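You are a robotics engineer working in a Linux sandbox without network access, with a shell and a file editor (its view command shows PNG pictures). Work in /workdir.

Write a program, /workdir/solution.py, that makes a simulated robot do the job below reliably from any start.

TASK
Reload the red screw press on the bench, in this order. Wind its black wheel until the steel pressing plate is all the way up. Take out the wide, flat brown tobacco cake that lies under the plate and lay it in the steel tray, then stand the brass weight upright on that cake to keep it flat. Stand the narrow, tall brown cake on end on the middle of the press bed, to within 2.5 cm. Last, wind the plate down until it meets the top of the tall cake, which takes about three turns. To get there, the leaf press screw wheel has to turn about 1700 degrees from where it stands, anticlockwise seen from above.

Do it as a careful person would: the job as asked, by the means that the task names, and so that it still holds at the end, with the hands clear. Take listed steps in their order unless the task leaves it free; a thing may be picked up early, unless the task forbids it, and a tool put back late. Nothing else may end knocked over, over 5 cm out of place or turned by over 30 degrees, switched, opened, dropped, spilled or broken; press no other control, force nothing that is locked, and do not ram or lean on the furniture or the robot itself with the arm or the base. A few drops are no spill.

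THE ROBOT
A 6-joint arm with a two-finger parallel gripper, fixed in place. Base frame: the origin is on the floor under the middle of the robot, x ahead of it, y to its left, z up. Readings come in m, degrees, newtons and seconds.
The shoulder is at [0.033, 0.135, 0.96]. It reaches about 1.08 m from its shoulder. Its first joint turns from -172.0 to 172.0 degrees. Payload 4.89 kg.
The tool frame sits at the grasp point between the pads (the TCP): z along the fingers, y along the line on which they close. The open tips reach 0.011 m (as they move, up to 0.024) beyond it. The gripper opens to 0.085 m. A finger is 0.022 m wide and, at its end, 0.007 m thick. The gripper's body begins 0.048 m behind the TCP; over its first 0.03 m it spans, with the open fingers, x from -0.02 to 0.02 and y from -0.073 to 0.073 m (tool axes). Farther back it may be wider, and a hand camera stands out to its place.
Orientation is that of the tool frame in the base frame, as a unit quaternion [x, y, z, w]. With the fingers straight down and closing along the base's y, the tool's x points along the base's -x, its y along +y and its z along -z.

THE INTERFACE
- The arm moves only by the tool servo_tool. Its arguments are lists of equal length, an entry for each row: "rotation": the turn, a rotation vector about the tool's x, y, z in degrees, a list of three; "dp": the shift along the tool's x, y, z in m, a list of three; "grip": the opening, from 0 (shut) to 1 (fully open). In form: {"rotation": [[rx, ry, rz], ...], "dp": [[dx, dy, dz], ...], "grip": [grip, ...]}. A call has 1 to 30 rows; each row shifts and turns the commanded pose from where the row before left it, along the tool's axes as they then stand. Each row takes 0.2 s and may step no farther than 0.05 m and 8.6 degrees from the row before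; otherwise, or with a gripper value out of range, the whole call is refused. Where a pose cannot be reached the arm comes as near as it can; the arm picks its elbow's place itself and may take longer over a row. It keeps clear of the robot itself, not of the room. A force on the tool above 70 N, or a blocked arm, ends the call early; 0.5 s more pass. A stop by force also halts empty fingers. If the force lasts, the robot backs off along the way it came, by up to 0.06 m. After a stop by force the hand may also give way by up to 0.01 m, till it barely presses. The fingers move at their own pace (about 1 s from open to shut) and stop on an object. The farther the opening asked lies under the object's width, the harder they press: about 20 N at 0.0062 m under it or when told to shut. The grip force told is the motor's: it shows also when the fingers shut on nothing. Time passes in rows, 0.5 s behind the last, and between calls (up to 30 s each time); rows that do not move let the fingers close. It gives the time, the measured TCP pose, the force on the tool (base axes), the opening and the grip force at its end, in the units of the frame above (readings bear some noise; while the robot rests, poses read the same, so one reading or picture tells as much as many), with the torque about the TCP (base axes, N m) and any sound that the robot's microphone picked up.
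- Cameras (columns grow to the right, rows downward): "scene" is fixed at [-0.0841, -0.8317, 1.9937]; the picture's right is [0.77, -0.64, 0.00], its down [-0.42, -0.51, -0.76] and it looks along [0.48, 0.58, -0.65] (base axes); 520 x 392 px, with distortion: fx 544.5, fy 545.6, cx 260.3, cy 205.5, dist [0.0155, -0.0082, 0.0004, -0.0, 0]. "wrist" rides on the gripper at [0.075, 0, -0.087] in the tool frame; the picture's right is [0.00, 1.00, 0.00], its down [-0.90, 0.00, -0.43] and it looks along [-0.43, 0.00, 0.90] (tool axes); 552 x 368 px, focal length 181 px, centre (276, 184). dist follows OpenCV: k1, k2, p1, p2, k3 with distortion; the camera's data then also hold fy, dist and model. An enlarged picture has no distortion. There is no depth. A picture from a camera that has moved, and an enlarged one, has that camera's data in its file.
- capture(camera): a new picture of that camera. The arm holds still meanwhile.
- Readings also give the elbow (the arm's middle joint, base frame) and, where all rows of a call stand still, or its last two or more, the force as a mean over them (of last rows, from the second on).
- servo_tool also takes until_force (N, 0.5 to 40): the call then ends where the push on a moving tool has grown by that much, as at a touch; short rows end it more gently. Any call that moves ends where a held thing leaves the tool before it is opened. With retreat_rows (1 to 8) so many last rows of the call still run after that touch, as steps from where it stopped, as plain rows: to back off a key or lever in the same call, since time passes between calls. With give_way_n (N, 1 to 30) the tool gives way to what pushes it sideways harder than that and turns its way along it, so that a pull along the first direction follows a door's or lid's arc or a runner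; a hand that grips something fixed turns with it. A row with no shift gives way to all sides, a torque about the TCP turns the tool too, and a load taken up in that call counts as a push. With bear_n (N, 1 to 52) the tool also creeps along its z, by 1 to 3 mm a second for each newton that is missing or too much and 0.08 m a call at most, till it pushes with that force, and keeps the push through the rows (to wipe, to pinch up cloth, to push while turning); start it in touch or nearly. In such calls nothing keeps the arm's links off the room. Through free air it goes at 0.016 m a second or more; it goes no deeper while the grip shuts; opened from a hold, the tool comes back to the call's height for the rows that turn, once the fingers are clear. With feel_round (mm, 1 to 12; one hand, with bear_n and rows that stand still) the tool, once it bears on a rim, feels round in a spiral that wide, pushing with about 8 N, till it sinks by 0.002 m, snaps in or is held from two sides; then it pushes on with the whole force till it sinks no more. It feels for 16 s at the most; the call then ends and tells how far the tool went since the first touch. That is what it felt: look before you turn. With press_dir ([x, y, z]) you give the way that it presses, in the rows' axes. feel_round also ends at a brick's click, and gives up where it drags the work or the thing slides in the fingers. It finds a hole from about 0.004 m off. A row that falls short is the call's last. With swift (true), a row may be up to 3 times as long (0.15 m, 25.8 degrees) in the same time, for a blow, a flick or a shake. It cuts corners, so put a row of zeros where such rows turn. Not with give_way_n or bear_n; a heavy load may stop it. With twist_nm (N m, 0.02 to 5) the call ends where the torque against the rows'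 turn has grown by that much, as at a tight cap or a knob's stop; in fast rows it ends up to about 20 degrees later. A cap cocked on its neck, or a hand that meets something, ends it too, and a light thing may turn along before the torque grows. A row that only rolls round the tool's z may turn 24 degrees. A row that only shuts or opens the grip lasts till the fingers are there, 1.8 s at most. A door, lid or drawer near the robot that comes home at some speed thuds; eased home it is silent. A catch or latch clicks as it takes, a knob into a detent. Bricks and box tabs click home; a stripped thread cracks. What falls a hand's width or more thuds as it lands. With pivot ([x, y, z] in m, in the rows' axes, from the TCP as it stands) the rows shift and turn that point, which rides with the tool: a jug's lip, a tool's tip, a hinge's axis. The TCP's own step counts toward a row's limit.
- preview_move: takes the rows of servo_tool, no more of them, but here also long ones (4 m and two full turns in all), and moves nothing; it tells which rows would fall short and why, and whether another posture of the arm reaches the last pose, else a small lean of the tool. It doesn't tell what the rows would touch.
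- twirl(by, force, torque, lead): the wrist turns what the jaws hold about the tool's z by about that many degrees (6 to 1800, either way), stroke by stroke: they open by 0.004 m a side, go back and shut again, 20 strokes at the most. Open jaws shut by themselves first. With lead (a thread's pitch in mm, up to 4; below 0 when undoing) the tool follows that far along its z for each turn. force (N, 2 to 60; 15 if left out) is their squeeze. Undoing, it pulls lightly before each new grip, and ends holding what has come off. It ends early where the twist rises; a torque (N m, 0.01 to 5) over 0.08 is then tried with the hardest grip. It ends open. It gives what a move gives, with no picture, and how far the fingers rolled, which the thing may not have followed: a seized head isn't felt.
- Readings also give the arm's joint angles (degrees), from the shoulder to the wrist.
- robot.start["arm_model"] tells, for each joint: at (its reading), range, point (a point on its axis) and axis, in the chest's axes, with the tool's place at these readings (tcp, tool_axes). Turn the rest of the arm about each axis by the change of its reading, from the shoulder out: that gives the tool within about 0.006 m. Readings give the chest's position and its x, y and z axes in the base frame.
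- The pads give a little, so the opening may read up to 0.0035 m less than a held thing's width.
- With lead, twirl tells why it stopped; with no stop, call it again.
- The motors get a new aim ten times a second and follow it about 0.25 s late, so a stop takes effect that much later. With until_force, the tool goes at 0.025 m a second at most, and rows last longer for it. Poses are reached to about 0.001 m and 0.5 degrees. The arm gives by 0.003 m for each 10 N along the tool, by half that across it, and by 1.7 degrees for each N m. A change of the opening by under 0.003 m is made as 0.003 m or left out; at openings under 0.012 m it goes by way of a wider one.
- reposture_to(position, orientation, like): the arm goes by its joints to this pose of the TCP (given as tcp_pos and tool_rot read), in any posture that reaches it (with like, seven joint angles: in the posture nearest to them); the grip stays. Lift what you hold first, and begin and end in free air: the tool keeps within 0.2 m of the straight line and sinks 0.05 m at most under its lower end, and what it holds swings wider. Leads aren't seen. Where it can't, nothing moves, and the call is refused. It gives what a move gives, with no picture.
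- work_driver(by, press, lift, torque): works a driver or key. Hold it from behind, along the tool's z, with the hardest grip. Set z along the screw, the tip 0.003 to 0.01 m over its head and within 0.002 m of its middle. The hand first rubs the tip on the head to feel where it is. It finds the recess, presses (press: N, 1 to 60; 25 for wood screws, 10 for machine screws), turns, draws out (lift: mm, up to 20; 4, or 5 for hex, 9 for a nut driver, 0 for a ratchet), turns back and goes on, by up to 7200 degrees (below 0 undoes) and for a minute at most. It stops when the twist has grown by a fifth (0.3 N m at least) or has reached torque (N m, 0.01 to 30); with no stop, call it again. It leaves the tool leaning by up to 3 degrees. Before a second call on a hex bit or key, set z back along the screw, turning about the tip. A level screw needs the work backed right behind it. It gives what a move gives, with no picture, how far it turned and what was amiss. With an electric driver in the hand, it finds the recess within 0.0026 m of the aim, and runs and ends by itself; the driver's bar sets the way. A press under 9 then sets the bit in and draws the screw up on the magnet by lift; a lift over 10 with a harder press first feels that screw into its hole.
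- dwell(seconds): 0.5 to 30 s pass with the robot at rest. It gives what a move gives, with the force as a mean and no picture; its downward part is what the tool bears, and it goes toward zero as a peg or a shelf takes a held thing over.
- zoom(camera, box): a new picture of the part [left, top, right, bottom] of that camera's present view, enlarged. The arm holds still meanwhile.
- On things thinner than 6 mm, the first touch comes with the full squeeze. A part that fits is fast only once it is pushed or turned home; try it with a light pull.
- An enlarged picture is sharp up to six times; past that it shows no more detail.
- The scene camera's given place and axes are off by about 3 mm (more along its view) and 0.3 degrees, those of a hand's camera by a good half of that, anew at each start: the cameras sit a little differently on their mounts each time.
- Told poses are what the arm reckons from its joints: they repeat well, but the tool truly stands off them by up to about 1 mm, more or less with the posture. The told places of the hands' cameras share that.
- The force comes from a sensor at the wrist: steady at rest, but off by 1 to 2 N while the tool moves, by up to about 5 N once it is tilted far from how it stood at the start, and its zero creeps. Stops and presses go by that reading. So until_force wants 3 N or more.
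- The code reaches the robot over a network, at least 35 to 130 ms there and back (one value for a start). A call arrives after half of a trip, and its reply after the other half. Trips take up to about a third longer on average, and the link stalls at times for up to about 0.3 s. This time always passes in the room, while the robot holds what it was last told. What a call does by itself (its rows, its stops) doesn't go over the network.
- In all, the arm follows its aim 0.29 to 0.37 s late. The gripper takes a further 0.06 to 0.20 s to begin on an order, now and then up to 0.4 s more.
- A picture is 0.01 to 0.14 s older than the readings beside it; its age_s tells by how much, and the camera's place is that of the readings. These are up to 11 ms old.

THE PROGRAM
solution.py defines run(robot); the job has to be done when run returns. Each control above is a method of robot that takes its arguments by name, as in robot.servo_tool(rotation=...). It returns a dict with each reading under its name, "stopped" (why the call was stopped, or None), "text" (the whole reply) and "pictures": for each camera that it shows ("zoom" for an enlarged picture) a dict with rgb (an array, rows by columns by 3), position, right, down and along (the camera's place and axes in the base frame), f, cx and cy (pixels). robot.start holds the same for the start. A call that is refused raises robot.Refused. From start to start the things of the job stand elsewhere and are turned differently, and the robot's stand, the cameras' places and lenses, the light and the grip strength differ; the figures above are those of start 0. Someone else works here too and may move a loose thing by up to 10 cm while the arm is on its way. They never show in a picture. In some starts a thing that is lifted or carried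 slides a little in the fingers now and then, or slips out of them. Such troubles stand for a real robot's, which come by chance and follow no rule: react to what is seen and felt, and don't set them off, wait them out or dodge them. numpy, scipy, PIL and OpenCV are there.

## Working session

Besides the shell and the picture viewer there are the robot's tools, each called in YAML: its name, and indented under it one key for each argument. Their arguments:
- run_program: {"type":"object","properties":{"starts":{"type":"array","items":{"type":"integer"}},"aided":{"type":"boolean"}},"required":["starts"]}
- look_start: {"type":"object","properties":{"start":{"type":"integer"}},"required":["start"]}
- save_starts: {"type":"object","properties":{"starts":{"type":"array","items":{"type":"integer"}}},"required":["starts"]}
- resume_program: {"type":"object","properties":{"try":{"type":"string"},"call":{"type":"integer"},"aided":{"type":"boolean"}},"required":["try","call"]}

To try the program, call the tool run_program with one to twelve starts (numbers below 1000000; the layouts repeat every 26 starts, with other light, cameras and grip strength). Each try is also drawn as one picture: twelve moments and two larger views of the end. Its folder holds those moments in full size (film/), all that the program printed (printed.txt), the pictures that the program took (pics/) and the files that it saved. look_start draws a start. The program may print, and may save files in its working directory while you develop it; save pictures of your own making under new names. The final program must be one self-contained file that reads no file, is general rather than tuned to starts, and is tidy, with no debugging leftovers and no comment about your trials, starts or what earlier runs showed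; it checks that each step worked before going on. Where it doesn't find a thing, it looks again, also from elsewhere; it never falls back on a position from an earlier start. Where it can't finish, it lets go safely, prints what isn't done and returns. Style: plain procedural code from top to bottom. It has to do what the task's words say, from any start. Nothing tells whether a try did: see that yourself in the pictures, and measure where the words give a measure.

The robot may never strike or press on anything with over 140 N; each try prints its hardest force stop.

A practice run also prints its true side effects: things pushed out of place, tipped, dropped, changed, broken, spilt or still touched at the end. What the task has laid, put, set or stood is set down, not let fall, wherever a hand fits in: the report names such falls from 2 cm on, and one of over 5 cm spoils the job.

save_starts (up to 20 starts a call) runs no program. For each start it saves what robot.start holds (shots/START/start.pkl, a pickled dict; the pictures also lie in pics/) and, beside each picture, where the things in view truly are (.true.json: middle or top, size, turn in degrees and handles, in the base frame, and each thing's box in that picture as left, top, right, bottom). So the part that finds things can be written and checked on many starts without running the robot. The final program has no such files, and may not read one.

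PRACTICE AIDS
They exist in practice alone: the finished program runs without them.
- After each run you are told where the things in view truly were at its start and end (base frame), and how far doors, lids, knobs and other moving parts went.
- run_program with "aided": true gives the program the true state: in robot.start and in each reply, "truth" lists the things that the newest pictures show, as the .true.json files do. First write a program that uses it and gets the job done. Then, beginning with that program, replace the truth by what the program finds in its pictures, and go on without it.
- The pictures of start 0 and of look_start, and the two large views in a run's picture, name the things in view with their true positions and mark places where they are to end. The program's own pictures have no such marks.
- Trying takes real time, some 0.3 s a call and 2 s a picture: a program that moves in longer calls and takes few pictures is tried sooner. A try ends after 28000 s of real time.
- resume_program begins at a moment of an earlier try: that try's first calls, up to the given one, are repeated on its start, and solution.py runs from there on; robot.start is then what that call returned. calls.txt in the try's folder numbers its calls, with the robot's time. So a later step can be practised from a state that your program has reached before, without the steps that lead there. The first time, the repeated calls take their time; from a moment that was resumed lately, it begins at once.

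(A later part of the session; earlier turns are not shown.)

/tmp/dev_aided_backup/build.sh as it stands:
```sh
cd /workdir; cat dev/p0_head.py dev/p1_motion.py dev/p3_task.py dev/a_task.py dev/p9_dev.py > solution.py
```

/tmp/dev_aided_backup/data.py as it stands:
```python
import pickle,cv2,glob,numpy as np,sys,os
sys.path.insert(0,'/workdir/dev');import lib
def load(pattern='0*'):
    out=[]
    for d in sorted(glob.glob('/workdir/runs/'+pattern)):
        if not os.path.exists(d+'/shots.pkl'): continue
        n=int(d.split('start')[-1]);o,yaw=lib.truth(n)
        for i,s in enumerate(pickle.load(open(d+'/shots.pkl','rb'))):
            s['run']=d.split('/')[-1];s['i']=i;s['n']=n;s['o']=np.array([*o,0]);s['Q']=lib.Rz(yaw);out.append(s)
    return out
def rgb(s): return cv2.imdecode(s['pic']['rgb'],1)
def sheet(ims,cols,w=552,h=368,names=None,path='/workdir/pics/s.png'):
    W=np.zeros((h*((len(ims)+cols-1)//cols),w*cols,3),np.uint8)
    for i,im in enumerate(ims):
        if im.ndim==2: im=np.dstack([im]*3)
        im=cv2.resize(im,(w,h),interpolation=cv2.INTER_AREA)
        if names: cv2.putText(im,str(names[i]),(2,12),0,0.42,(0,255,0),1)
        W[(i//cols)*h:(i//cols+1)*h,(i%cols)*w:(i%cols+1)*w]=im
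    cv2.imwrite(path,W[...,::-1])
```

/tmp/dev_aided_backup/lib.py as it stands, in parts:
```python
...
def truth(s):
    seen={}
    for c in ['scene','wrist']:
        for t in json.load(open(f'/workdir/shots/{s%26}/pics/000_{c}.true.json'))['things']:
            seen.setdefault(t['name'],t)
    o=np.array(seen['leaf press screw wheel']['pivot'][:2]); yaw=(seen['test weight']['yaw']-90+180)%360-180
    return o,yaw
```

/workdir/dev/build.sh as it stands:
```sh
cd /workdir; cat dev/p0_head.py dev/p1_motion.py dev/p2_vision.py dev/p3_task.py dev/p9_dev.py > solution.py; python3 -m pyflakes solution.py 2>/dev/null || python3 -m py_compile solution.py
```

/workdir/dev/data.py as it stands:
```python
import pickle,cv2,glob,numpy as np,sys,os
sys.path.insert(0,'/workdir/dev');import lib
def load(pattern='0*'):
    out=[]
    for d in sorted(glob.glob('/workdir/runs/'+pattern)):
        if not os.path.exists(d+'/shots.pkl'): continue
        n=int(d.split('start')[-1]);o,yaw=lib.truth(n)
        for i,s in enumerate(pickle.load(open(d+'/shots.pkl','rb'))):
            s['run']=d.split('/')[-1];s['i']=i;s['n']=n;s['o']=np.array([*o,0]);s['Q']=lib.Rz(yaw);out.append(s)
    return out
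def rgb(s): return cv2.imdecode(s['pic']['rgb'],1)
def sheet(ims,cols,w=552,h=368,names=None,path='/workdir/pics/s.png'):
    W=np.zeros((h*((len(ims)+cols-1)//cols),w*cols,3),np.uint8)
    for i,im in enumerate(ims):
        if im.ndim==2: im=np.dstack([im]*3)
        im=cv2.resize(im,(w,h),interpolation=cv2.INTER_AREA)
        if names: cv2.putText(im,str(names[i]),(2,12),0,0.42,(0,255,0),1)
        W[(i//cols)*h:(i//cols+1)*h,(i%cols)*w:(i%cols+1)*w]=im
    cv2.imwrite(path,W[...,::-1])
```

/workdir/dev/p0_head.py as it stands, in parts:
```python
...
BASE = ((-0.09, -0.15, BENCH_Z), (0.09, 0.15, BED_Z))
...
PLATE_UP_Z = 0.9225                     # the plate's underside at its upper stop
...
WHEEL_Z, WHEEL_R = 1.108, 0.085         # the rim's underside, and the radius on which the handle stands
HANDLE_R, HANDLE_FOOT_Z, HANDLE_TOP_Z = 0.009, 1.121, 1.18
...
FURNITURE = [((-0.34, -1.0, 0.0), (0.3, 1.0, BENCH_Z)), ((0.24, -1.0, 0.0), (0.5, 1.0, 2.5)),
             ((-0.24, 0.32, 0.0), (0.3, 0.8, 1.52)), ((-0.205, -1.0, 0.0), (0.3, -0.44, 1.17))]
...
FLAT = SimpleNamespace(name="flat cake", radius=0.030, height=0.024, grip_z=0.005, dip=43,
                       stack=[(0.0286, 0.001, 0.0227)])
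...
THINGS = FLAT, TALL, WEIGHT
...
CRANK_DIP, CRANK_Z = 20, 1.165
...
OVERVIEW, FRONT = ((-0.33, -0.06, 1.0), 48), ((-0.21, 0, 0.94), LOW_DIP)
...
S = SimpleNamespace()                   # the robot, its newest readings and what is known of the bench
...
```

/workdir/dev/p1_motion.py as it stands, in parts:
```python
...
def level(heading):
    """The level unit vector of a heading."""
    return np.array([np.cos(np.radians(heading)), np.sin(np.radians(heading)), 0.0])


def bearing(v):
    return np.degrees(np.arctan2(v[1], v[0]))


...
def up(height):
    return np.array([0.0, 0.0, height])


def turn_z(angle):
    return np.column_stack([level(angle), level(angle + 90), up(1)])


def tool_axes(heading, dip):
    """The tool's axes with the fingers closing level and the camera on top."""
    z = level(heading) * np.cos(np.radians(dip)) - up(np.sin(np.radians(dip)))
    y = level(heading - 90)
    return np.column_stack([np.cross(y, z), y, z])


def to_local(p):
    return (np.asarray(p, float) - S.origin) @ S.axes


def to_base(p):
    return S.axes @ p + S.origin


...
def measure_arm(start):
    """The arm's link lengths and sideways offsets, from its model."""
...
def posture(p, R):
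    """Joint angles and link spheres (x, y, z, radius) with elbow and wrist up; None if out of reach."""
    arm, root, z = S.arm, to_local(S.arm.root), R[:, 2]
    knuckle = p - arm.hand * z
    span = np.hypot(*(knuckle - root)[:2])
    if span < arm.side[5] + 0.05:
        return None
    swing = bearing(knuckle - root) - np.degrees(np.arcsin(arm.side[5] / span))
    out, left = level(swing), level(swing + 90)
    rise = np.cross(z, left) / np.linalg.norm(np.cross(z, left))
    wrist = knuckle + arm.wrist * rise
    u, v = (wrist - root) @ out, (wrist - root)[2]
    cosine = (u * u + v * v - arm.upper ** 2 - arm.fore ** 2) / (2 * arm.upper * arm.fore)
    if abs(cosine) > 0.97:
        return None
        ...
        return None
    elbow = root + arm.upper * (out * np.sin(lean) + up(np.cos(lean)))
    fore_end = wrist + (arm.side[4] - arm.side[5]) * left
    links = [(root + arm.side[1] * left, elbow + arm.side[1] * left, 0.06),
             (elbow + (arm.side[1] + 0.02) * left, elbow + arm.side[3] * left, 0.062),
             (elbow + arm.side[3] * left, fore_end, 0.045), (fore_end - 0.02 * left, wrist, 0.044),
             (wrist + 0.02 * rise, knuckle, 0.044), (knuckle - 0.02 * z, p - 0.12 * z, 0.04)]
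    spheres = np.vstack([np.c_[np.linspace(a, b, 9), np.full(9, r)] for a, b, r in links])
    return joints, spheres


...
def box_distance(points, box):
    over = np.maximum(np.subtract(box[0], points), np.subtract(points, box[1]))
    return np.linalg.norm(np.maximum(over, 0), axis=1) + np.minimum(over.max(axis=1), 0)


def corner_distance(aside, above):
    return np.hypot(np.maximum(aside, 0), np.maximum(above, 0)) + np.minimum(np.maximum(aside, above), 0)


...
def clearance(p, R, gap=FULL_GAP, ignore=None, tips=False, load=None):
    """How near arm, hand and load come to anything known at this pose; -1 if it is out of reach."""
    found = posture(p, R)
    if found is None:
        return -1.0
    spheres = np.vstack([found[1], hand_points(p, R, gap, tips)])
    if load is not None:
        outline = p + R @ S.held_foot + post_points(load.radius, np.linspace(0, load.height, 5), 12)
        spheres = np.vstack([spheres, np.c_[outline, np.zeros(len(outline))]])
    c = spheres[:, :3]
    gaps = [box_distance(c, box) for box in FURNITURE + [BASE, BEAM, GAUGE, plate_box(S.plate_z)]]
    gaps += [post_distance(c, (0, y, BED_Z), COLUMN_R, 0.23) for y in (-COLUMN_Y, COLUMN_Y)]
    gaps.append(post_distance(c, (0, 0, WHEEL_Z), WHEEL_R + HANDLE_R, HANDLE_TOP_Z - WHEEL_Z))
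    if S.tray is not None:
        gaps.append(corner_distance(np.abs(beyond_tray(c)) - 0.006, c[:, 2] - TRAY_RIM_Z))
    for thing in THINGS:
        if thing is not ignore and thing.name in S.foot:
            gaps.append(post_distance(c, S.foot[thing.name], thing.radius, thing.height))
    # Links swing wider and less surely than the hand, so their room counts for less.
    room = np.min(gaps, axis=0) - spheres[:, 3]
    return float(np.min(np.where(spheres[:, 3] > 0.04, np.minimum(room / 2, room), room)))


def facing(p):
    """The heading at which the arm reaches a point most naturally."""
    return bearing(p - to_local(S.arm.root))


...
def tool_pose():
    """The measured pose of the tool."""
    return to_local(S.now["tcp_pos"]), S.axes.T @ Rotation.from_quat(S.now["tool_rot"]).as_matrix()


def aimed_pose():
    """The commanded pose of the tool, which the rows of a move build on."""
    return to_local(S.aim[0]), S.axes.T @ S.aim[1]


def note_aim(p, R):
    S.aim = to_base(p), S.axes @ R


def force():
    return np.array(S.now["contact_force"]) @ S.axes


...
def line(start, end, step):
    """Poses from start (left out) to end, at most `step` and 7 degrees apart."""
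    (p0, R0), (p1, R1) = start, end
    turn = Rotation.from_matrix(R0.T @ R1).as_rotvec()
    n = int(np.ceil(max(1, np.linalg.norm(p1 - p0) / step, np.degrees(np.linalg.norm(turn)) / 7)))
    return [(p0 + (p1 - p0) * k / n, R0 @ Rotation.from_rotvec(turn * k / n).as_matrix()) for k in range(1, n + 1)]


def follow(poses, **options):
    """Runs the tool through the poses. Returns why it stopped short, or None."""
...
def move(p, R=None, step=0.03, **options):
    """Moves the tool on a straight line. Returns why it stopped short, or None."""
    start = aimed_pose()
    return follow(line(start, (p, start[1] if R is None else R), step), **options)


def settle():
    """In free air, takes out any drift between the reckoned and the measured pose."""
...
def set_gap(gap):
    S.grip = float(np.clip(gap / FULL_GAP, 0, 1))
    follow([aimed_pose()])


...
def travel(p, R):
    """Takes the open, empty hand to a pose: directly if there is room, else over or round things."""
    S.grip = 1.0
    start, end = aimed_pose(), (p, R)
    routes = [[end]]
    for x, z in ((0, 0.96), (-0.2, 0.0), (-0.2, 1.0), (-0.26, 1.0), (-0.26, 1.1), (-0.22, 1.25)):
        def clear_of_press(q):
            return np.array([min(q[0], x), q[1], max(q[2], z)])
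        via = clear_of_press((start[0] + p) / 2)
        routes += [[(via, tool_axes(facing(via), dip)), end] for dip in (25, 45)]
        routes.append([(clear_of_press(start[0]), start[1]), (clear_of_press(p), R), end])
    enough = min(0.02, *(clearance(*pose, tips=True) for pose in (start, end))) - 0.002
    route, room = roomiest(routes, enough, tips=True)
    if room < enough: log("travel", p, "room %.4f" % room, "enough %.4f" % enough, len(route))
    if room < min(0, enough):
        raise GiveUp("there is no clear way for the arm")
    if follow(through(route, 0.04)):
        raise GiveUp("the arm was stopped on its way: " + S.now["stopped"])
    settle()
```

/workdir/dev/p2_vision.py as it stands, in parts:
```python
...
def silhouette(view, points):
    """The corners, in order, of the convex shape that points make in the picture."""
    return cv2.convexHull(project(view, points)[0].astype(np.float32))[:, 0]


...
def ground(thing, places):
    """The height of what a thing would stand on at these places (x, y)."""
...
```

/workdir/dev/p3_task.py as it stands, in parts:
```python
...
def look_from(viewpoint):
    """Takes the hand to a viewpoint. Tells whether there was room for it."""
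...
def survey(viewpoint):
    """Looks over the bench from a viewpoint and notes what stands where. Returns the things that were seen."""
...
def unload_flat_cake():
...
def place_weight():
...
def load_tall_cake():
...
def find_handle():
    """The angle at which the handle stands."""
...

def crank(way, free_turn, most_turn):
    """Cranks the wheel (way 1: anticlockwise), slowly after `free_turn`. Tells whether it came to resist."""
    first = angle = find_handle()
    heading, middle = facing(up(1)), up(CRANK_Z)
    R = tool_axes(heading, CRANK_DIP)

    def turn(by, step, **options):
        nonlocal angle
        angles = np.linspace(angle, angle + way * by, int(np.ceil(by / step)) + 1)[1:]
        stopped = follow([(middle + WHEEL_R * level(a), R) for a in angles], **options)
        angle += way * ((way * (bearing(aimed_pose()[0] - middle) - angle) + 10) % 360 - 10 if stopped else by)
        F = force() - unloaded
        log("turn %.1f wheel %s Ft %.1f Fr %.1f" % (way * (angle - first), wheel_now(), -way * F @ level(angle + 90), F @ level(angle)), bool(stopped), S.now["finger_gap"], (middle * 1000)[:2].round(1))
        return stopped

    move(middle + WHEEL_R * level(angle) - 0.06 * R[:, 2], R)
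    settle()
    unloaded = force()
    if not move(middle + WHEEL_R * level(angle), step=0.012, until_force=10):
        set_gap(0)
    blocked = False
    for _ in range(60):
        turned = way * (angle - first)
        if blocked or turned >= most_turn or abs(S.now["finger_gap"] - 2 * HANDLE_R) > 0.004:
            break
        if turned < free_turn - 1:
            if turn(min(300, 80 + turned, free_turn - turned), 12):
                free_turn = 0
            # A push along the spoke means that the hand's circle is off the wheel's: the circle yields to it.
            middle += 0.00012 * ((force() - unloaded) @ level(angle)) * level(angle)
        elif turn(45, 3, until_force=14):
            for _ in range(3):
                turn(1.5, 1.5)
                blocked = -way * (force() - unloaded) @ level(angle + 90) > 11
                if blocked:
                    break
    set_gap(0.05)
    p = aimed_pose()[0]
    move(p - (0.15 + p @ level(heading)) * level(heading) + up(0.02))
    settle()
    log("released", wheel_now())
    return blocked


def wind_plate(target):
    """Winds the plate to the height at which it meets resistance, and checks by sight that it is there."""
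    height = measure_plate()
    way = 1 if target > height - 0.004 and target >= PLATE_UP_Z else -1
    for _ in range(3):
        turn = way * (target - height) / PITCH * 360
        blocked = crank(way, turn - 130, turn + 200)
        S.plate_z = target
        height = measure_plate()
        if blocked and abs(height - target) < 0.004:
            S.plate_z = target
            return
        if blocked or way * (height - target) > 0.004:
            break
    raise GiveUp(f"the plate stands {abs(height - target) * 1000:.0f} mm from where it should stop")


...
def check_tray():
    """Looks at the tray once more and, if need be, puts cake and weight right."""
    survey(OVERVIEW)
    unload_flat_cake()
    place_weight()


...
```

```bash
cd /workdir; python3 - <<'E'
import sys;sys.path.insert(0,'dev')
from data import *
for r in ('014_start0','014_start1','014_start2'):
    A=load(r); T=A[-1]['truth']
    for k,v in T.items():
        if 'press' in k or 'tall' in k: print(r,k,{a:b for a,b in v.items() if a not in('name','box','boxes')})
E
cat runs/014_start22/log.txt | tail -30; cat runs/014_start0/printed.txt
```

```text
014_start0 leaf press screw wheel {'centre': [0.778, -0.129, 1.119], 'handles': [[0.76, -0.203, 1.154]], 'moves': 'turns', 'axis': [0.0, 0.0, -1.0], 'pivot': [0.78, -0.12, 1.096], 'now': 1093.8, 'shut_open': [0.0, 2240.0]}
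014_start0 tall cake {'centre': [0.782, -0.123, 0.872], 'size': [0.038, 0.038, 0.045], 'yaw': 100.0, 'tilt': 0, 'foot_top_z': [0.85, 0.895]}
014_start0 leaf press needle {'centre': [0.736, -0.192, 1.042], 'moves': 'turns', 'axis': [1.0, 0.0, 0.0], 'pivot': [0.736, -0.2, 1.042], 'now': -0.0, 'shut_open': [0.0, 180.0]}
014_start0 leaf press platen {'centre': [0.78, -0.12, 0.912], 'moves': 'slides', 'axis': [0.0, 0.0, -1.0], 'now': 0.0273, 'shut_open': [0.0, 0.056]}
014_start0 leaf press bed {'top': [0.78, -0.12, 0.85], 'size': [0.2, 0.15], 'yaw': -90.0}
014_start1 leaf press screw wheel {'centre': [0.828, 0.221, 1.119], 'handles': [[0.808, 0.148, 1.154]], 'moves': 'turns', 'axis': [0.0, 0.0, -1.0], 'pivot': [0.83, 0.23, 1.096], 'now': 1094.8, 'shut_open': [0.0, 2240.0]}
014_start1 tall cake {'centre': [0.831, 0.23, 0.872], 'size': [0.038, 0.038, 0.045], 'yaw': 61.0, 'tilt': 0, 'foot_top_z': [0.85, 0.895]}
014_start1 leaf press needle {'centre': [0.786, 0.158, 1.042], 'moves': 'turns', 'axis': [1.0, 0.0, 0.0], 'pivot': [0.786, 0.15, 1.042], 'now': -0.0, 'shut_open': [0.0, 180.0]}
014_start1 leaf press platen {'centre': [0.83, 0.23, 0.912], 'moves': 'slides', 'axis': [0.0, 0.0, -1.0], 'now': 0.0274, 'shut_open': [0.0, 0.056]}
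014_start1 leaf press bed {'top': [0.83, 0.23, 0.85], 'size': [0.2, 0.15], 'yaw': -90.0}
014_start2 leaf press screw wheel {'centre': [0.671, -0.358, 1.119], 'handles': [[0.605, -0.397, 1.154]], 'moves': 'turns', 'axis': [0.0, 0.0, -1.0], 'pivot': [0.679, -0.354, 1.096], 'now': 1094.6, 'shut_open': [0.0, 2240.0]}
014_start2 tall cake {'centre': [0.68, -0.355, 0.872], 'size': [0.038, 0.038, 0.045], 'yaw': 17.0, 'tilt': 0, 'foot_top_z': [0.85, 0.895]}
014_start2 leaf press needle {'centre': [0.597, -0.373, 1.042], 'moves': 'turns', 'axis': [0.71, -0.71, 0.0], 'pivot': [0.591, -0.379, 1.042], 'now': -0.0, 'shut_open': [0.0, 180.0]}
014_start2 leaf press platen {'centre': [0.679, -0.354, 0.912], 'moves': 'slides', 'axis': [0.0, 0.0, -1.0], 'now': 0.0274, 'shut_open': [0.0, 0.056]}
014_start2 leaf press bed {'top': [0.679, -0.354, 0.85], 'size': [0.2, 0.15], 'yaw': -135.0}
[92.3]   seen flat cake [-0.002 -0.001  0.85 ] [ 1.    0.61 -0.08  0.24] err [-0.6 -2.5  0. ]
[92.3]   seen tall cake [-0.22  0.02  0.82] [ 1.    1.   -0.08  0.22] err [ 1.5 -2.2  0. ]
[92.3]   seen weight [-0.23 -0.13  0.82] [ 1.    1.   -0.47  0.47] err [ 2.5 -2.2  0. ]
[92.3] plan flat cake [-0.002  -0.0008  0.85  ] heading 0 dip 18 rise 0.000 room 0.0109
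[97.3]   seen flat cake [-0.001  0.     0.85 ] [ 1.    0.47 -0.16  0.4 ] err [-0.1 -1.4  0. ]
[98.8]   seen flat cake [-0.002  0.     0.85 ] [ 1.    0.38 -0.08  0.38] err [-0.3 -1.7  0. ]
[104.4] gap 0.0588 38.5 [-2.3324  0.7809  0.9   ]
      inhand flat cake [-6.8001 -0.1825  8.5285] tilt 0 at [-0.0594  0.0004  0.867 ] gap 0.0588 t 106.3
[108.3] lower 0.0001 True [-0.9199 -0.4938  2.    ] 0.0588
[115.0]   seen flat cake [-0.057 -0.002  0.85 ] [ 1.    1.   -0.12  0.26] err [ 1.9 -2.   0. ]
[115.0] plan flat cake [-0.0575 -0.0017  0.85  ] heading -2 dip 43 rise 0.000 room 0.0067
[117.3]   seen flat cake [-0.059 -0.001  0.85 ] [ 1.    0.75 -0.13  0.25] err [ 0.6 -1.7  0. ]
[118.8]   seen flat cake [-0.058 -0.001  0.85 ] [ 1.    0.72 -0.18  0.29] err [ 1.1 -1.7  0. ]
[124.1] gap 0.0585 38.7 [-0.8493 -0.5646  0.7   ]
[124.1] carry_over 2 0.8888932425274202 0.0127
      inhand flat cake [-6.8416 -0.4428 14.5113] tilt 0 at [-0.124  -0.2492  0.875 ] gap 0.0585 t 128.9
[128.9]   tray [-0.031 -0.27  -0.358] 0.69 1.00 True
[128.9] carry_over 2 0.8888932425274202 0.0073
[134.4] lower 0.0100 False [-0.9888  0.8498 -0.3   ] 0.0585
[137.3] lower 0.0011 True [-1.3425  0.7796  0.7   ] 0.0585
[142.1]   seen flat cake [-0.051 -0.271  0.824] [ 1.    1.   -0.11  0.23] err [ 0.2 -0.9  0. ]
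[142.1] STEP stand the weight on it
[142.1]   miss weight [-0.232 -0.128  0.82 ]
[145.8]   tray [-0.032 -0.269 -0.44 ] 1.00 1.00 True
[145.8]   seen flat cake [-0.051 -0.27   0.824] [ 1.    1.   -0.09  0.25] err [ 0.2 -0.3  0. ]
[145.8]   seen tall cake [-0.22  0.02  0.82] [ 1.    1.   -0.09  0.22] err [ 1.5 -2.2  0. ]
[145.8]   seen weight [-0.23 -0.13  0.82] [ 1.    1.   -0.47  0.48] err [ 2.2 -2.   0. ]
[145.8] plan weight [-0.2298 -0.1301  0.82  ] heading 34 dip 38 rise 0.000 room 0.0170
[145.8] travel [-0.2933 -0.1736  0.9235] room -1.0000 enough 0.0180 1
Stopped: there is no clear way for the arm. Not done: stand the weight on it, stand the tall cake on the bed, wind the plate down, check the tray.
The press is reloaded. t 295.8 calls 170
```

```bash
cd /workdir; cat > dev/env2.py <<'E'
import sys,time;sys.path.insert(0,'/workdir/dev')
from data import *
exec(''.join(open('/workdir/dev/'+f).read() for f in ['p0_head.py','p1_motion.py','p2_vision.py','p3_task.py']))
np.set_printoptions(precision=4,suppress=True,linewidth=200)
def log(*a): pass
log_tray=log_plate=log_handle=log
def log_sight(t,b): S.last=b
def start(n): return pickle.load(open(f'/workdir/shots/{n}/start.pkl','rb'))
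def pic(s): q=dict(s['pic']);q['rgb']=rgb(s);return q
def draw(view,parts,im=None,col=(0,255,0)):
    im=view.picture['rgb'].copy() if im is None else im
    for p in parts: cv2.polylines(im,[np.round(np.clip(silhouette(view,p),-2e3,2e3)*16).astype(np.int32)],True,col,1,cv2.LINE_AA,4)
    return im
def restore(s):
    import copy
    vars(S).update(copy.deepcopy(s['state']))
    if getattr(S,'held',None) is not None: S.held=[t for t in THINGS if t.name==S.held.name][0]
    S.now=dict(finger_gap=s['gap'])
E
cat > /tmp/t10.py <<'E'
exec(open('/workdir/dev/env2.py').read())
A=load('014_start22');restore(A[-1])
print(to_local(S.arm.root),S.arm.limits, vars(S.arm))
st=aimed_pose();print(st[0],bearing(st[1][:,2]))
end=np.array([-0.2933,-0.1736,0.9235]),tool_axes(34,38)
for p,R in [st]+line(st,end,0.012):
    f=posture(p,R);print(p,None if f is None else f[0].round(0),round(clearance(p,R),4))
E
python3 /tmp/t10.py
```

```text
[-0.6394 -0.235   0.9601] [[-170.  170.]
 [ -95.  112.]
 [   0.    0.]
 [   2.  164.]
 [ -66.  273.]
 [-170.  170.]
 [-175.  175.]] {'root': array([0.0601, 0.    , 0.9601]), 'side': array([0.   , 0.138, 0.138, 0.007, 0.007, 0.134, 0.134]), 'limits': array([[-170.,  170.],
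       [ -95.,  112.],
       [   0.,    0.],
       [   2.,  164.],
       [ -66.,  273.],
       [-170.,  170.],
       [-175.,  175.]]), 'upper': np.float64(0.42500214790863455), 'fore': np.float64(0.3919381328730339), 'wrist': np.float64(0.09999987999999999), 'hand': np.float64(0.24201000000000006)}
[-0.33 -0.06  1.  ] 1.004894923612538e-13
[-0.33 -0.06  1.  ] [-31. -15.   0. 124. -30. -99.  11.] 0.1329
[-0.3269 -0.0695  0.9936] [-37. -18.   0. 126. -29. -93.   4.] 0.1237
[-0.3239 -0.0789  0.9872] [-43. -20.   0. 129. -27. -87.  -3.] 0.115
[-0.3208 -0.0884  0.9809] [-51. -22.   0. 132. -27. -80. -10.] 0.1069
[-0.3178 -0.0979  0.9745] None -1.0
[-0.3147 -0.1073  0.9681] None -1.0
[-0.3116 -0.1168  0.9617] None -1.0
[-0.3086 -0.1263  0.9554] None -1.0
[-0.3055 -0.1357  0.949 ] None -1.0
[-0.3025 -0.1452  0.9426] None -1.0
[-0.2994 -0.1547  0.9363] None -1.0
[-0.2964 -0.1641  0.9299] [-100.   -4.    0.  143.  -37.  -39.  -84.] 0.0617
[-0.2933 -0.1736  0.9235] [-102.    1.    0.  143.  -38.  -38.  -92.] 0.0593
```

```bash
cd /workdir; cat dev/fake.py dev/lib.py; python3 - <<'E'
exec(open('/workdir/dev/env2.py').read())
for n in range(26):
    o,yaw=lib.truth(n);S.origin=np.array([*o,0]);S.axes=turn_z(yaw);a=measure_arm(start(n));print(n,to_local(a.root),round(yaw))
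E
```

```text
"""A crude stand-in robot for catching slips in the code before a real try."""
import pickle,sys,numpy as np,json
from scipy.spatial.transform import Rotation as Rot
sys.path.insert(0,'/workdir/dev');import lib
class Refused(Exception):pass
class Fake:
    Refused=Refused
    def __init__(s,n):
        s.start=pickle.load(open(f'/workdir/shots/{n}/start.pkl','rb'));o,yaw=lib.truth(n);s.Q=lib.Rz(yaw);s.o=np.array([*o,0]);s.yaw=yaw
        s.p=np.array(s.start['tcp_pos']);s.R=Rot.from_quat(s.start['tool_rot']).as_matrix();s.t=0;s.gap=.085;s.wheel=1700.;s.held=None;s.F=np.zeros(3)
        W=s.W;s.th={'f':[W(0,0,.862),.06,.024],'t':[W(-.22,.02,.8425),.038,.045],'w':[W(-.23,-.13,.8505),.042,.061]};s.tray=W(-.03,-.27,.824)
        s.start['truth']=s.truth()
    def W(s,*a): return s.Q@np.array(a)+s.o
    def H(s): a=np.radians(10+1700-s.wheel);return s.W(.085*np.cos(a),.085*np.sin(a),1.165)
    def truth(s):
        T=[dict(name='leaf press screw wheel',pivot=s.W(0,0,1.096).tolist(),handles=[s.H().tolist()],now=round(s.wheel,1)),dict(name='parts tray',top=s.tray.tolist(),yaw=s.yaw)]
        for k,(c,d,h) in s.th.items(): T.append(dict(name='weight' if k=='w' else 'cake',centre=c.tolist(),size=[d,d,h],yaw=s.yaw+90,tilt=0,foot_top_z=[c[2]-h/2,c[2]+h/2]))
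        return T
    def rep(s,stop=None,pics={}):
        return dict(time_s=round(s.t,1),tcp_pos=s.p.tolist(),tool_rot=Rot.from_matrix(s.R).as_quat().tolist(),contact_force=s.F.tolist(),finger_gap=s.gap,grip_force=0,stopped=stop,text='',pictures=pics,truth=s.truth())
    def reposture_to(s,position,orientation,like): s.p=np.array(position);s.R=Rot.from_quat(orientation).as_matrix();s.t+=4;return s.rep()
    def capture(s,camera): return s.rep(pics={camera:s.start['pictures'][camera]})
    def zoom(s,camera,box): return s.rep(pics={'zoom':s.start['pictures'][camera]})
    def support(s,k):
        l=(s.th[k][0]-s.o)@s.Q
        if k=='w' and np.linalg.norm((s.th[k][0]-s.th['f'][0])[:2])<.03: return s.th['f'][0][2]+.012
        if abs(l[0])<.09 and abs(l[1])<.15: return .85
        if np.all(np.abs((s.th[k][0]-s.tray)@s.Q)[:2]<[.1,.07]): return .824
        return .82
    def servo_tool(s,dp,rotation,grip,until_force=None):
        assert 1<=len(dp)<=30 and len(dp)==len(rotation)==len(grip)
        s.t+=.7;s.F=np.zeros(3)
        for d,r,g in zip(dp,rotation,grip):
            assert np.linalg.norm(d)<=.05 and np.linalg.norm(r)<=8.6 and 0<=g<=1
            p0,R0=s.p,s.R;s.p=s.p+s.R@d;s.R=s.R@Rot.from_rotvec(r,degrees=True).as_matrix();s.t+=max(.2,np.linalg.norm(d)/.025 if until_force else 0)
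            if g>0: s.held=None;s.gap=g*.085
            elif s.held is None:
                s.gap=0;s.t+=1
                if np.linalg.norm(s.H()-s.p)<.01: s.held='h';s.gap=.0175
                for k,(c,D,h) in s.th.items():
                    if np.linalg.norm(c-s.p)<.025: s.held=k;s.gap=D-.001;s.rel=(c-s.p)@s.R
            if s.held=='h':
                l=(s.p-s.o)@s.Q;da=(np.degrees(np.arctan2(l[1],l[0]))-(1710-s.wheel)+180)%360-180;w=s.wheel-da
                s.wheel=np.clip(w,0,1700 if np.linalg.norm((s.th['t'][0]-s.o)[:2])>.05 else 1098)
                if abs(w-s.wheel)>1e-6:
                    s.F=(s.H()-s.p)*3000
                    if until_force: s.p=s.H();s.F*=0;return s.rep("changed by as much; on the row's line")
            elif s.held:
                t=s.th[s.held];t[0]=s.p+s.R@s.rel;pen=s.support(s.held)-(t[0][2]-t[2]/2)
                if pen>1e-5 and until_force: s.p[2]+=pen;t[0][2]+=pen;return s.rep("changed by as much; on the row's line")
        return s.rep()
if __name__=='__main__':
    import runpy,os;os.chdir('/tmp')
    for n in sys.argv[1:]:
        runpy.run_path('/workdir/solution.py')['run'](Fake(int(n)))
import numpy as np, json, pickle, cv2
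from PIL import Image
np.set_printoptions(precision=4,suppress=True,linewidth=200)
def loadpic(path):
    d=json.load(open(path[:-4]+'.json'))
    for k in ('position','right','down','along'): d[k]=np.array(d[k],float)
    d['rgb']=np.array(Image.open(path).convert('RGB'))
    return d
def Rz(deg):
    a=np.radians(deg);c,s=np.cos(a),np.sin(a)
    return np.array([[c,-s,0],[s,c,0],[0,0,1.]])
def ray(p,u,v):
    d=p['along']+p['right']*(u-p['cx'])/p['f']+p['down']*(v-p['cy'])/p.get('fy',p['f'])
    return d/np.linalg.norm(d)
def proj(p,X):
    d=np.asarray(X,float)-p['position']; z=d@p['along']
    return np.stack([p['cx']+p['f']*(d@p['right'])/z, p['cy']+p.get('fy',p['f'])*(d@p['down'])/z],-1)
def local(p,o,yaw):
    q=dict(p);R=Rz(-yaw)
    q['position']=R@(p['position']-np.array([o[0],o[1],0]))
    for k in ('right','down','along'): q[k]=R@p[k]
    return q
def tri(obs):
    A=np.zeros((3,3));b=np.zeros(3)
    for p,u,v in obs:
        d=ray(p,u,v);M=np.eye(3)-np.outer(d,d);A+=M;b+=M@p['position']
    X=np.linalg.solve(A,b)
    return X,[float(np.round(np.linalg.norm(proj(p,X)-[u,v]),1)) for p,u,v in obs]
def onz(p,u,v,z):
    d=ray(p,u,v);return p['position']+d*(z-p['position'][2])/d[2]
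def truth(s):
    seen={}
    for c in ['scene','wrist']:
        for t in json.load(open(f'/workdir/shots/{s%26}/pics/000_{c}.true.json'))['things']:
            seen.setdefault(t['name'],t)
    o=np.array(seen['leaf press screw wheel']['pivot'][:2]); yaw=(seen['test weight']['yaw']-90+180)%360-180
    return o,yaw
0 [-0.72    0.12    0.9601] 0
1 [-0.77 -0.23  0.96] 0
2 [-0.6879 -0.1872  0.96  ] -45
3 [-0.6698 -0.3298  0.9599] 0
4 [-0.7201 -0.08    0.9602] 0
5 [-0.6872 -0.3224  0.9601] 45
6 [-0.7201 -0.0801  0.9601] 0
7 [-0.72   -0.0799  0.9602] 0
8 [-0.78   -0.22    0.9599] -90
9 [-0.6378 -0.2376  0.96  ] -45
10 [-0.6881 -0.1873  0.9599] -45
11 [-0.6873 -0.0877  0.9601] -45
12 [-0.6699 -0.3299  0.9598] 0
13 [-0.6879 -0.1873  0.96  ] -45
14 [-0.72    0.1199  0.9599] 0
15 [-0.6871 -0.222   0.9601] 45
16 [-0.6381 -0.2379  0.9601] -45
17 [-0.7374 -0.2227  0.9598] 45
18 [-0.77   -0.2301  0.96  ] 0
19 [-0.6874 -0.3224  0.9598] 45
20 [-0.67   -0.3299  0.9601] 0
21 [-0.688  -0.1874  0.96  ] -45
22 [-0.6377 -0.2375  0.9601] -45
23 [-0.78   -0.2199  0.96  ] -90
24 [-0.6882 -0.1874  0.9601] -45
25 [-0.6875 -0.3225  0.96  ] 45
```

```bash
cd /workdir; python3 - <<'E'
import re
def sub(f,a,b,n=1):
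    s=open(f).read(); assert s.count(a)>=1,(f,a); open(f,'w').write(s.replace(a,b) if n==0 else s.replace(a,b,n))
m='dev/p1_motion.py'
sub(m,'''    """Joint angles and link spheres (x, y, z, radius) with elbow and wrist up; None if out of reach."""''',
'''    """The arm's posture at a pose, with elbow and wrist up; None if it is out of reach.

    Gives the joint angles, spheres (x, y, z, radius) along the links, and how much farther the arm could draw in.
    """''')
sub(m,'''    if span < arm.side[5] + 0.05:
        return None''','''    slack = span - arm.side[5] - 0.025
    if slack < 0:
        return None''')
sub(m,'''    return joints, spheres
''','''    return joints, spheres, slack
''')
sub(m,'''    return float(np.min(np.where(spheres[:, 3] > 0.04, np.minimum(room / 2, room), room)))''',
'''    return min(found[2] / 4, np.where(spheres[:, 3] > 0.04, np.minimum(room / 2, room), room).min())''')
sub(m,'for dip in (25, 45)]','for dip in (25, 45, 65)]')
t='dev/p3_task.py'
s=open(t).read()
a=s.index('def crank(');b=s.index('def wind_plate(')
s=s[:a]+'''def crank(way, free_turn, most_turn):
    """Cranks the wheel (way 1: anticlockwise), slowly after `free_turn`. Tells whether it came to resist."""
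    first = angle = find_handle()
    heading = facing(up(1))
    R = tool_axes(heading, CRANK_DIP)

    def spot(at):
        # The handle rolls to and fro along the pads as the wheel goes round, and the hand allows for that.
        roll = HANDLE_R * np.cos(np.radians(at - heading)) - 0.002
        return up(CRANK_Z) + WHEEL_R * level(at) + roll * level(heading)

    def turn(by, step, **options):
        nonlocal angle
        angles = np.linspace(angle, angle + way * by, int(np.ceil(by / step)) + 1)[1:]
        stopped = follow([(spot(a), R) for a in angles], **options)
        passed = angle + way * np.arange(by, -10, -0.25)
        angle = min(passed, key=lambda a: np.linalg.norm(spot(a) - aimed_pose()[0]))
        F = force() - unloaded
        log("turn %.1f wheel %s Ft %.1f Fr %.1f" % (way * (angle - first), wheel_now(), -way * F @ level(angle + 90), F @ level(angle)), bool(stopped), S.now["finger_gap"], S.now["grip_force"])
        return stopped

    move(spot(angle) - 0.06 * R[:, 2], R)
    settle()
    unloaded = force()
    if not move(spot(angle), step=0.012, until_force=10):
        set_gap(0)
    blocked = False
    for _ in range(70):
        turned = way * (angle - first)
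        if blocked or turned >= most_turn or abs(S.now["finger_gap"] - 2 * HANDLE_R) > 0.006:
            break
        if turned < free_turn - 1:
            if turn(min(300, 80 + turned, free_turn - turned), 12):
                free_turn = 0
        elif turn(45, 3, until_force=14):
            for _ in range(4):
                turn(1.5, 1.5)
                blocked = -way * (force() - unloaded) @ level(angle + 90) > 12
                if blocked:
                    break
    set_gap(0.05)
    p = aimed_pose()[0]
    move(p - (0.15 + p @ level(heading)) * level(heading) + up(0.02))
    settle()
    log("released", wheel_now())
    return blocked


'''+s[b:]
s=s.replace('''    survey(OVERVIEW)
    unload_flat_cake()''','''    cake = S.foot[FLAT.name]
    look_from((cake - 0.14 * level(facing(cake)) + up(0.13), 45))
    unload_flat_cake()''')
open(t,'w').write(s)
E
cat > dev/fake.py <<'E'
"""Plans the handling with ideal sight and a stand-in robot, with the things moved about."""
exec(open('/workdir/dev/env2.py').read())
LOG=[]
def log(*a): LOG.append(' '.join(map(str,a)))
def wheel_now(): return None
class Refused(Exception): pass
class W: pass
def support(name,xy):
    if name=='weight' and np.linalg.norm(xy-W.foot['flat cake'][:2])<.03: return W.foot['flat cake'][2]+.024
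    if np.all(np.abs(xy)<[.09,.15]): return .85
    if np.all(np.abs(xy-W.tray[:2])<[.1,.07]): return .824
    return .82
def valid(t,xy,z):
    if z==.85:
        return np.all(np.abs(xy)<[.09-.008,.15-t.radius]) and all(np.linalg.norm(xy-[0,y])>t.radius+.013 for y in(-.128,.128))
    p=np.array([[*xy,.83]])
    if box_distance(p,BASE)[0]<t.radius or xy[0]<-.33+t.radius or any(box_distance(p,b)[0]<t.radius for b in FURNITURE[1:]): return False
    o=np.abs(xy-W.tray[:2])-[.1,.07]
    if corner_distance(o[0],o[1])<t.radius: return False
    return all(np.linalg.norm(xy-W.foot[u.name][:2])>t.radius+u.radius+.002 for u in THINGS if u is not t)
class Fake:
    Refused=Refused
    def __init__(s): s.gap=.085;s.held=None;s.n=0;s.room=1
    def rep(s,stop=None):
        return dict(time_s=0,tcp_pos=to_base(s.p).tolist(),tool_rot=Rotation.from_matrix(S.axes@s.R).as_quat().tolist(),contact_force=[0,0,0],finger_gap=s.gap,grip_force=0,stopped=stop,text='')
    def servo_tool(s,dp,rotation,grip,until_force=None):
        assert 1<=len(dp)<=30;s.n+=1
        for d,r,g in zip(dp,rotation,grip):
            assert np.linalg.norm(d)<=.05 and np.linalg.norm(r)<=8.6 and 0<=g<=1
            s.p=s.p+s.R@d;s.R=s.R@Rotation.from_rotvec(r,degrees=True).as_matrix()
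            if g>0: s.held=None;s.gap=g*.085
            elif s.held is None:
                s.gap=0
                for t in THINGS:
                    if np.linalg.norm((W.foot[t.name]-s.p)[:2])<.015: s.held=t;s.gap=2*t.radius-.001;s.rel=(W.foot[t.name]-s.p)@s.R
            if s.held:
                f=W.foot[s.held.name]=s.p+s.R@s.rel;pen=support(s.held.name,f[:2])-f[2]
                if pen>1e-5 and until_force: s.p[2]+=pen;f[2]+=pen;return s.rep("changed by as much; on the row's line")
            if posture(s.p,s.R) is None: W.notes.append('unreachable %s'%s.p)
        for t in THINGS:
            if t.name in W.moves and np.linalg.norm(s.p-W.foot[t.name])<.125 and S.target is t:
                for k in range(50):
                    f=W.foot[t.name];xy=f[:2]+W.moves[t.name]*level(W.rng.uniform(0,360))[:2]
                    if valid(t,xy,f[2]): W.foot[t.name]=np.r_[xy,f[2]];W.notes.append('%s->%s'%(t.name,xy.round(3)));break
                del W.moves[t.name]
        return s.rep()
def look(around=None,size=.1): return None
def visible(f):
    p,R=tool_pose();c=((f-p)@R-OFF)@CAM
    return c[2]>0 and abs(c[0]/c[2])<1.4 and abs(c[1]/c[2])<.95
def sight(view,thing,near=up(0),within=1.0):
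    f=W.foot[thing.name];ok=visible(f) and np.linalg.norm((f-near)[:2])<within
    if ok: S.foot[thing.name]=np.r_[f[:2],ground(thing,f[:2])]
    return ok
def sight_tray(view): S.tray=W.tray.copy();return True
_pick=pick
def pick(t,g): S.target=t;return _pick(t,g)
def drag_forward():
    W.notes.append('DRAG');W.foot['flat cake'][0]=-.014;look_from(FRONT)
_st=start(0);_w=_st['pictures']['wrist'];_Rt=Rotation.from_quat(_st['tool_rot']).as_matrix();CAM=_Rt.T@np.column_stack([_w['right'],_w['down'],_w['along']]);OFF=(_w['position']-_st['tcp_pos'])@_Rt
def trial(n,seed,dist):
    LOG.clear();o,yaw=lib.truth(n);S.origin=np.array([*o,0]);S.axes=turn_z(yaw);S.arm=measure_arm(start(n))
    W.rng=np.random.default_rng(seed);W.notes=[];W.tray=np.array([-.03,-.27,0])
    W.foot={'flat cake':up(.85),'tall cake':np.array([-.22,.02,.82]),'weight':np.array([-.23,-.13,.82])}
    W.moves={THINGS[seed%3].name:dist} if dist else {}
    S.robot=r=Fake();S.grip,S.held,S.tray,S.foot,S.bench_yellow,S.plate_z,S.target=1.,None,W.tray.copy(),{k:v.copy() for k,v in W.foot.items()},0,PLATE_UP_Z,None
    r.p,r.R=np.array(FRONT[0]),tool_axes(0,18);S.now=r.rep();note_aim(r.p,r.R)
    try:
        unload_flat_cake();place_weight();load_tall_cake();look_from(FRONT)
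        for a,h in ((0,1.25),): hd=facing(up(1));travel(up(h)-.2*level(hd),tool_axes(hd,20))
        look_from(FRONT);check_tray();res='ok'
    except GiveUp as e: res='GIVEUP '+str(e)
    return res,r.n,W.notes
def job(a):
    res=trial(*a);w=[l for l in LOG if l.startswith('travel')]
    return a,res,w,LOG[-3:]
if __name__=='__main__':
    from multiprocessing import Pool
    dist=float(sys.argv[1]);k=int(sys.argv[2]);L=[0,1,2,3,4,5,8,9,11,15,17]
    bad=0;N=0
    with Pool(2) as P:
        for a,res,w,tail in P.imap(job,[(n,s+100*n*3,dist) for n in L for s in range(k)]):
            N+=1;bad+=res[0]!='ok'
            if res[0]!='ok' or not dist or any('unreach' in x for x in res[2]): print(a,res,w,tail if res[0]!='ok' else '',flush=True)
    print(bad,'of',N)
E
export OMP_NUM_THREADS=1; time python3 dev/fake.py 0 1
```

```text
(0, 0, 0.0) ('ok', 56, []) [] 
(1, 300, 0.0) ('ok', 56, []) [] 
(2, 600, 0.0) ('ok', 56, []) [] 
(3, 900, 0.0) ('ok', 56, []) [] 
(4, 1200, 0.0) ('ok', 56, []) [] 
(5, 1500, 0.0) ('ok', 56, []) [] 
(8, 2400, 0.0) ('ok', 56, []) [] 
(9, 2700, 0.0) ('ok', 56, []) ['travel [-0.2865 -0.1822  0.9235] room 0.0134 enough 0.0143 2'] 
(11, 3300, 0.0) ('ok', 56, []) [] 
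(15, 4500, 0.0) ('ok', 56, []) [] 
(17, 5100, 0.0) ('ok', 56, []) [] 
0 of 11
real	0m20.426s
user	0m38.330s
sys	0m0.266s
```

```bash
cd /workdir; export OMP_NUM_THREADS=1; time timeout 560 python3 dev/fake.py 0.06 18 | cut -c1-420
```

```text
0 of 198
real	5m38.861s
user	11m8.658s
sys	0m0.321s
```

```bash
cd /workdir; sh dev/build.sh
```

```text
(no output)
```

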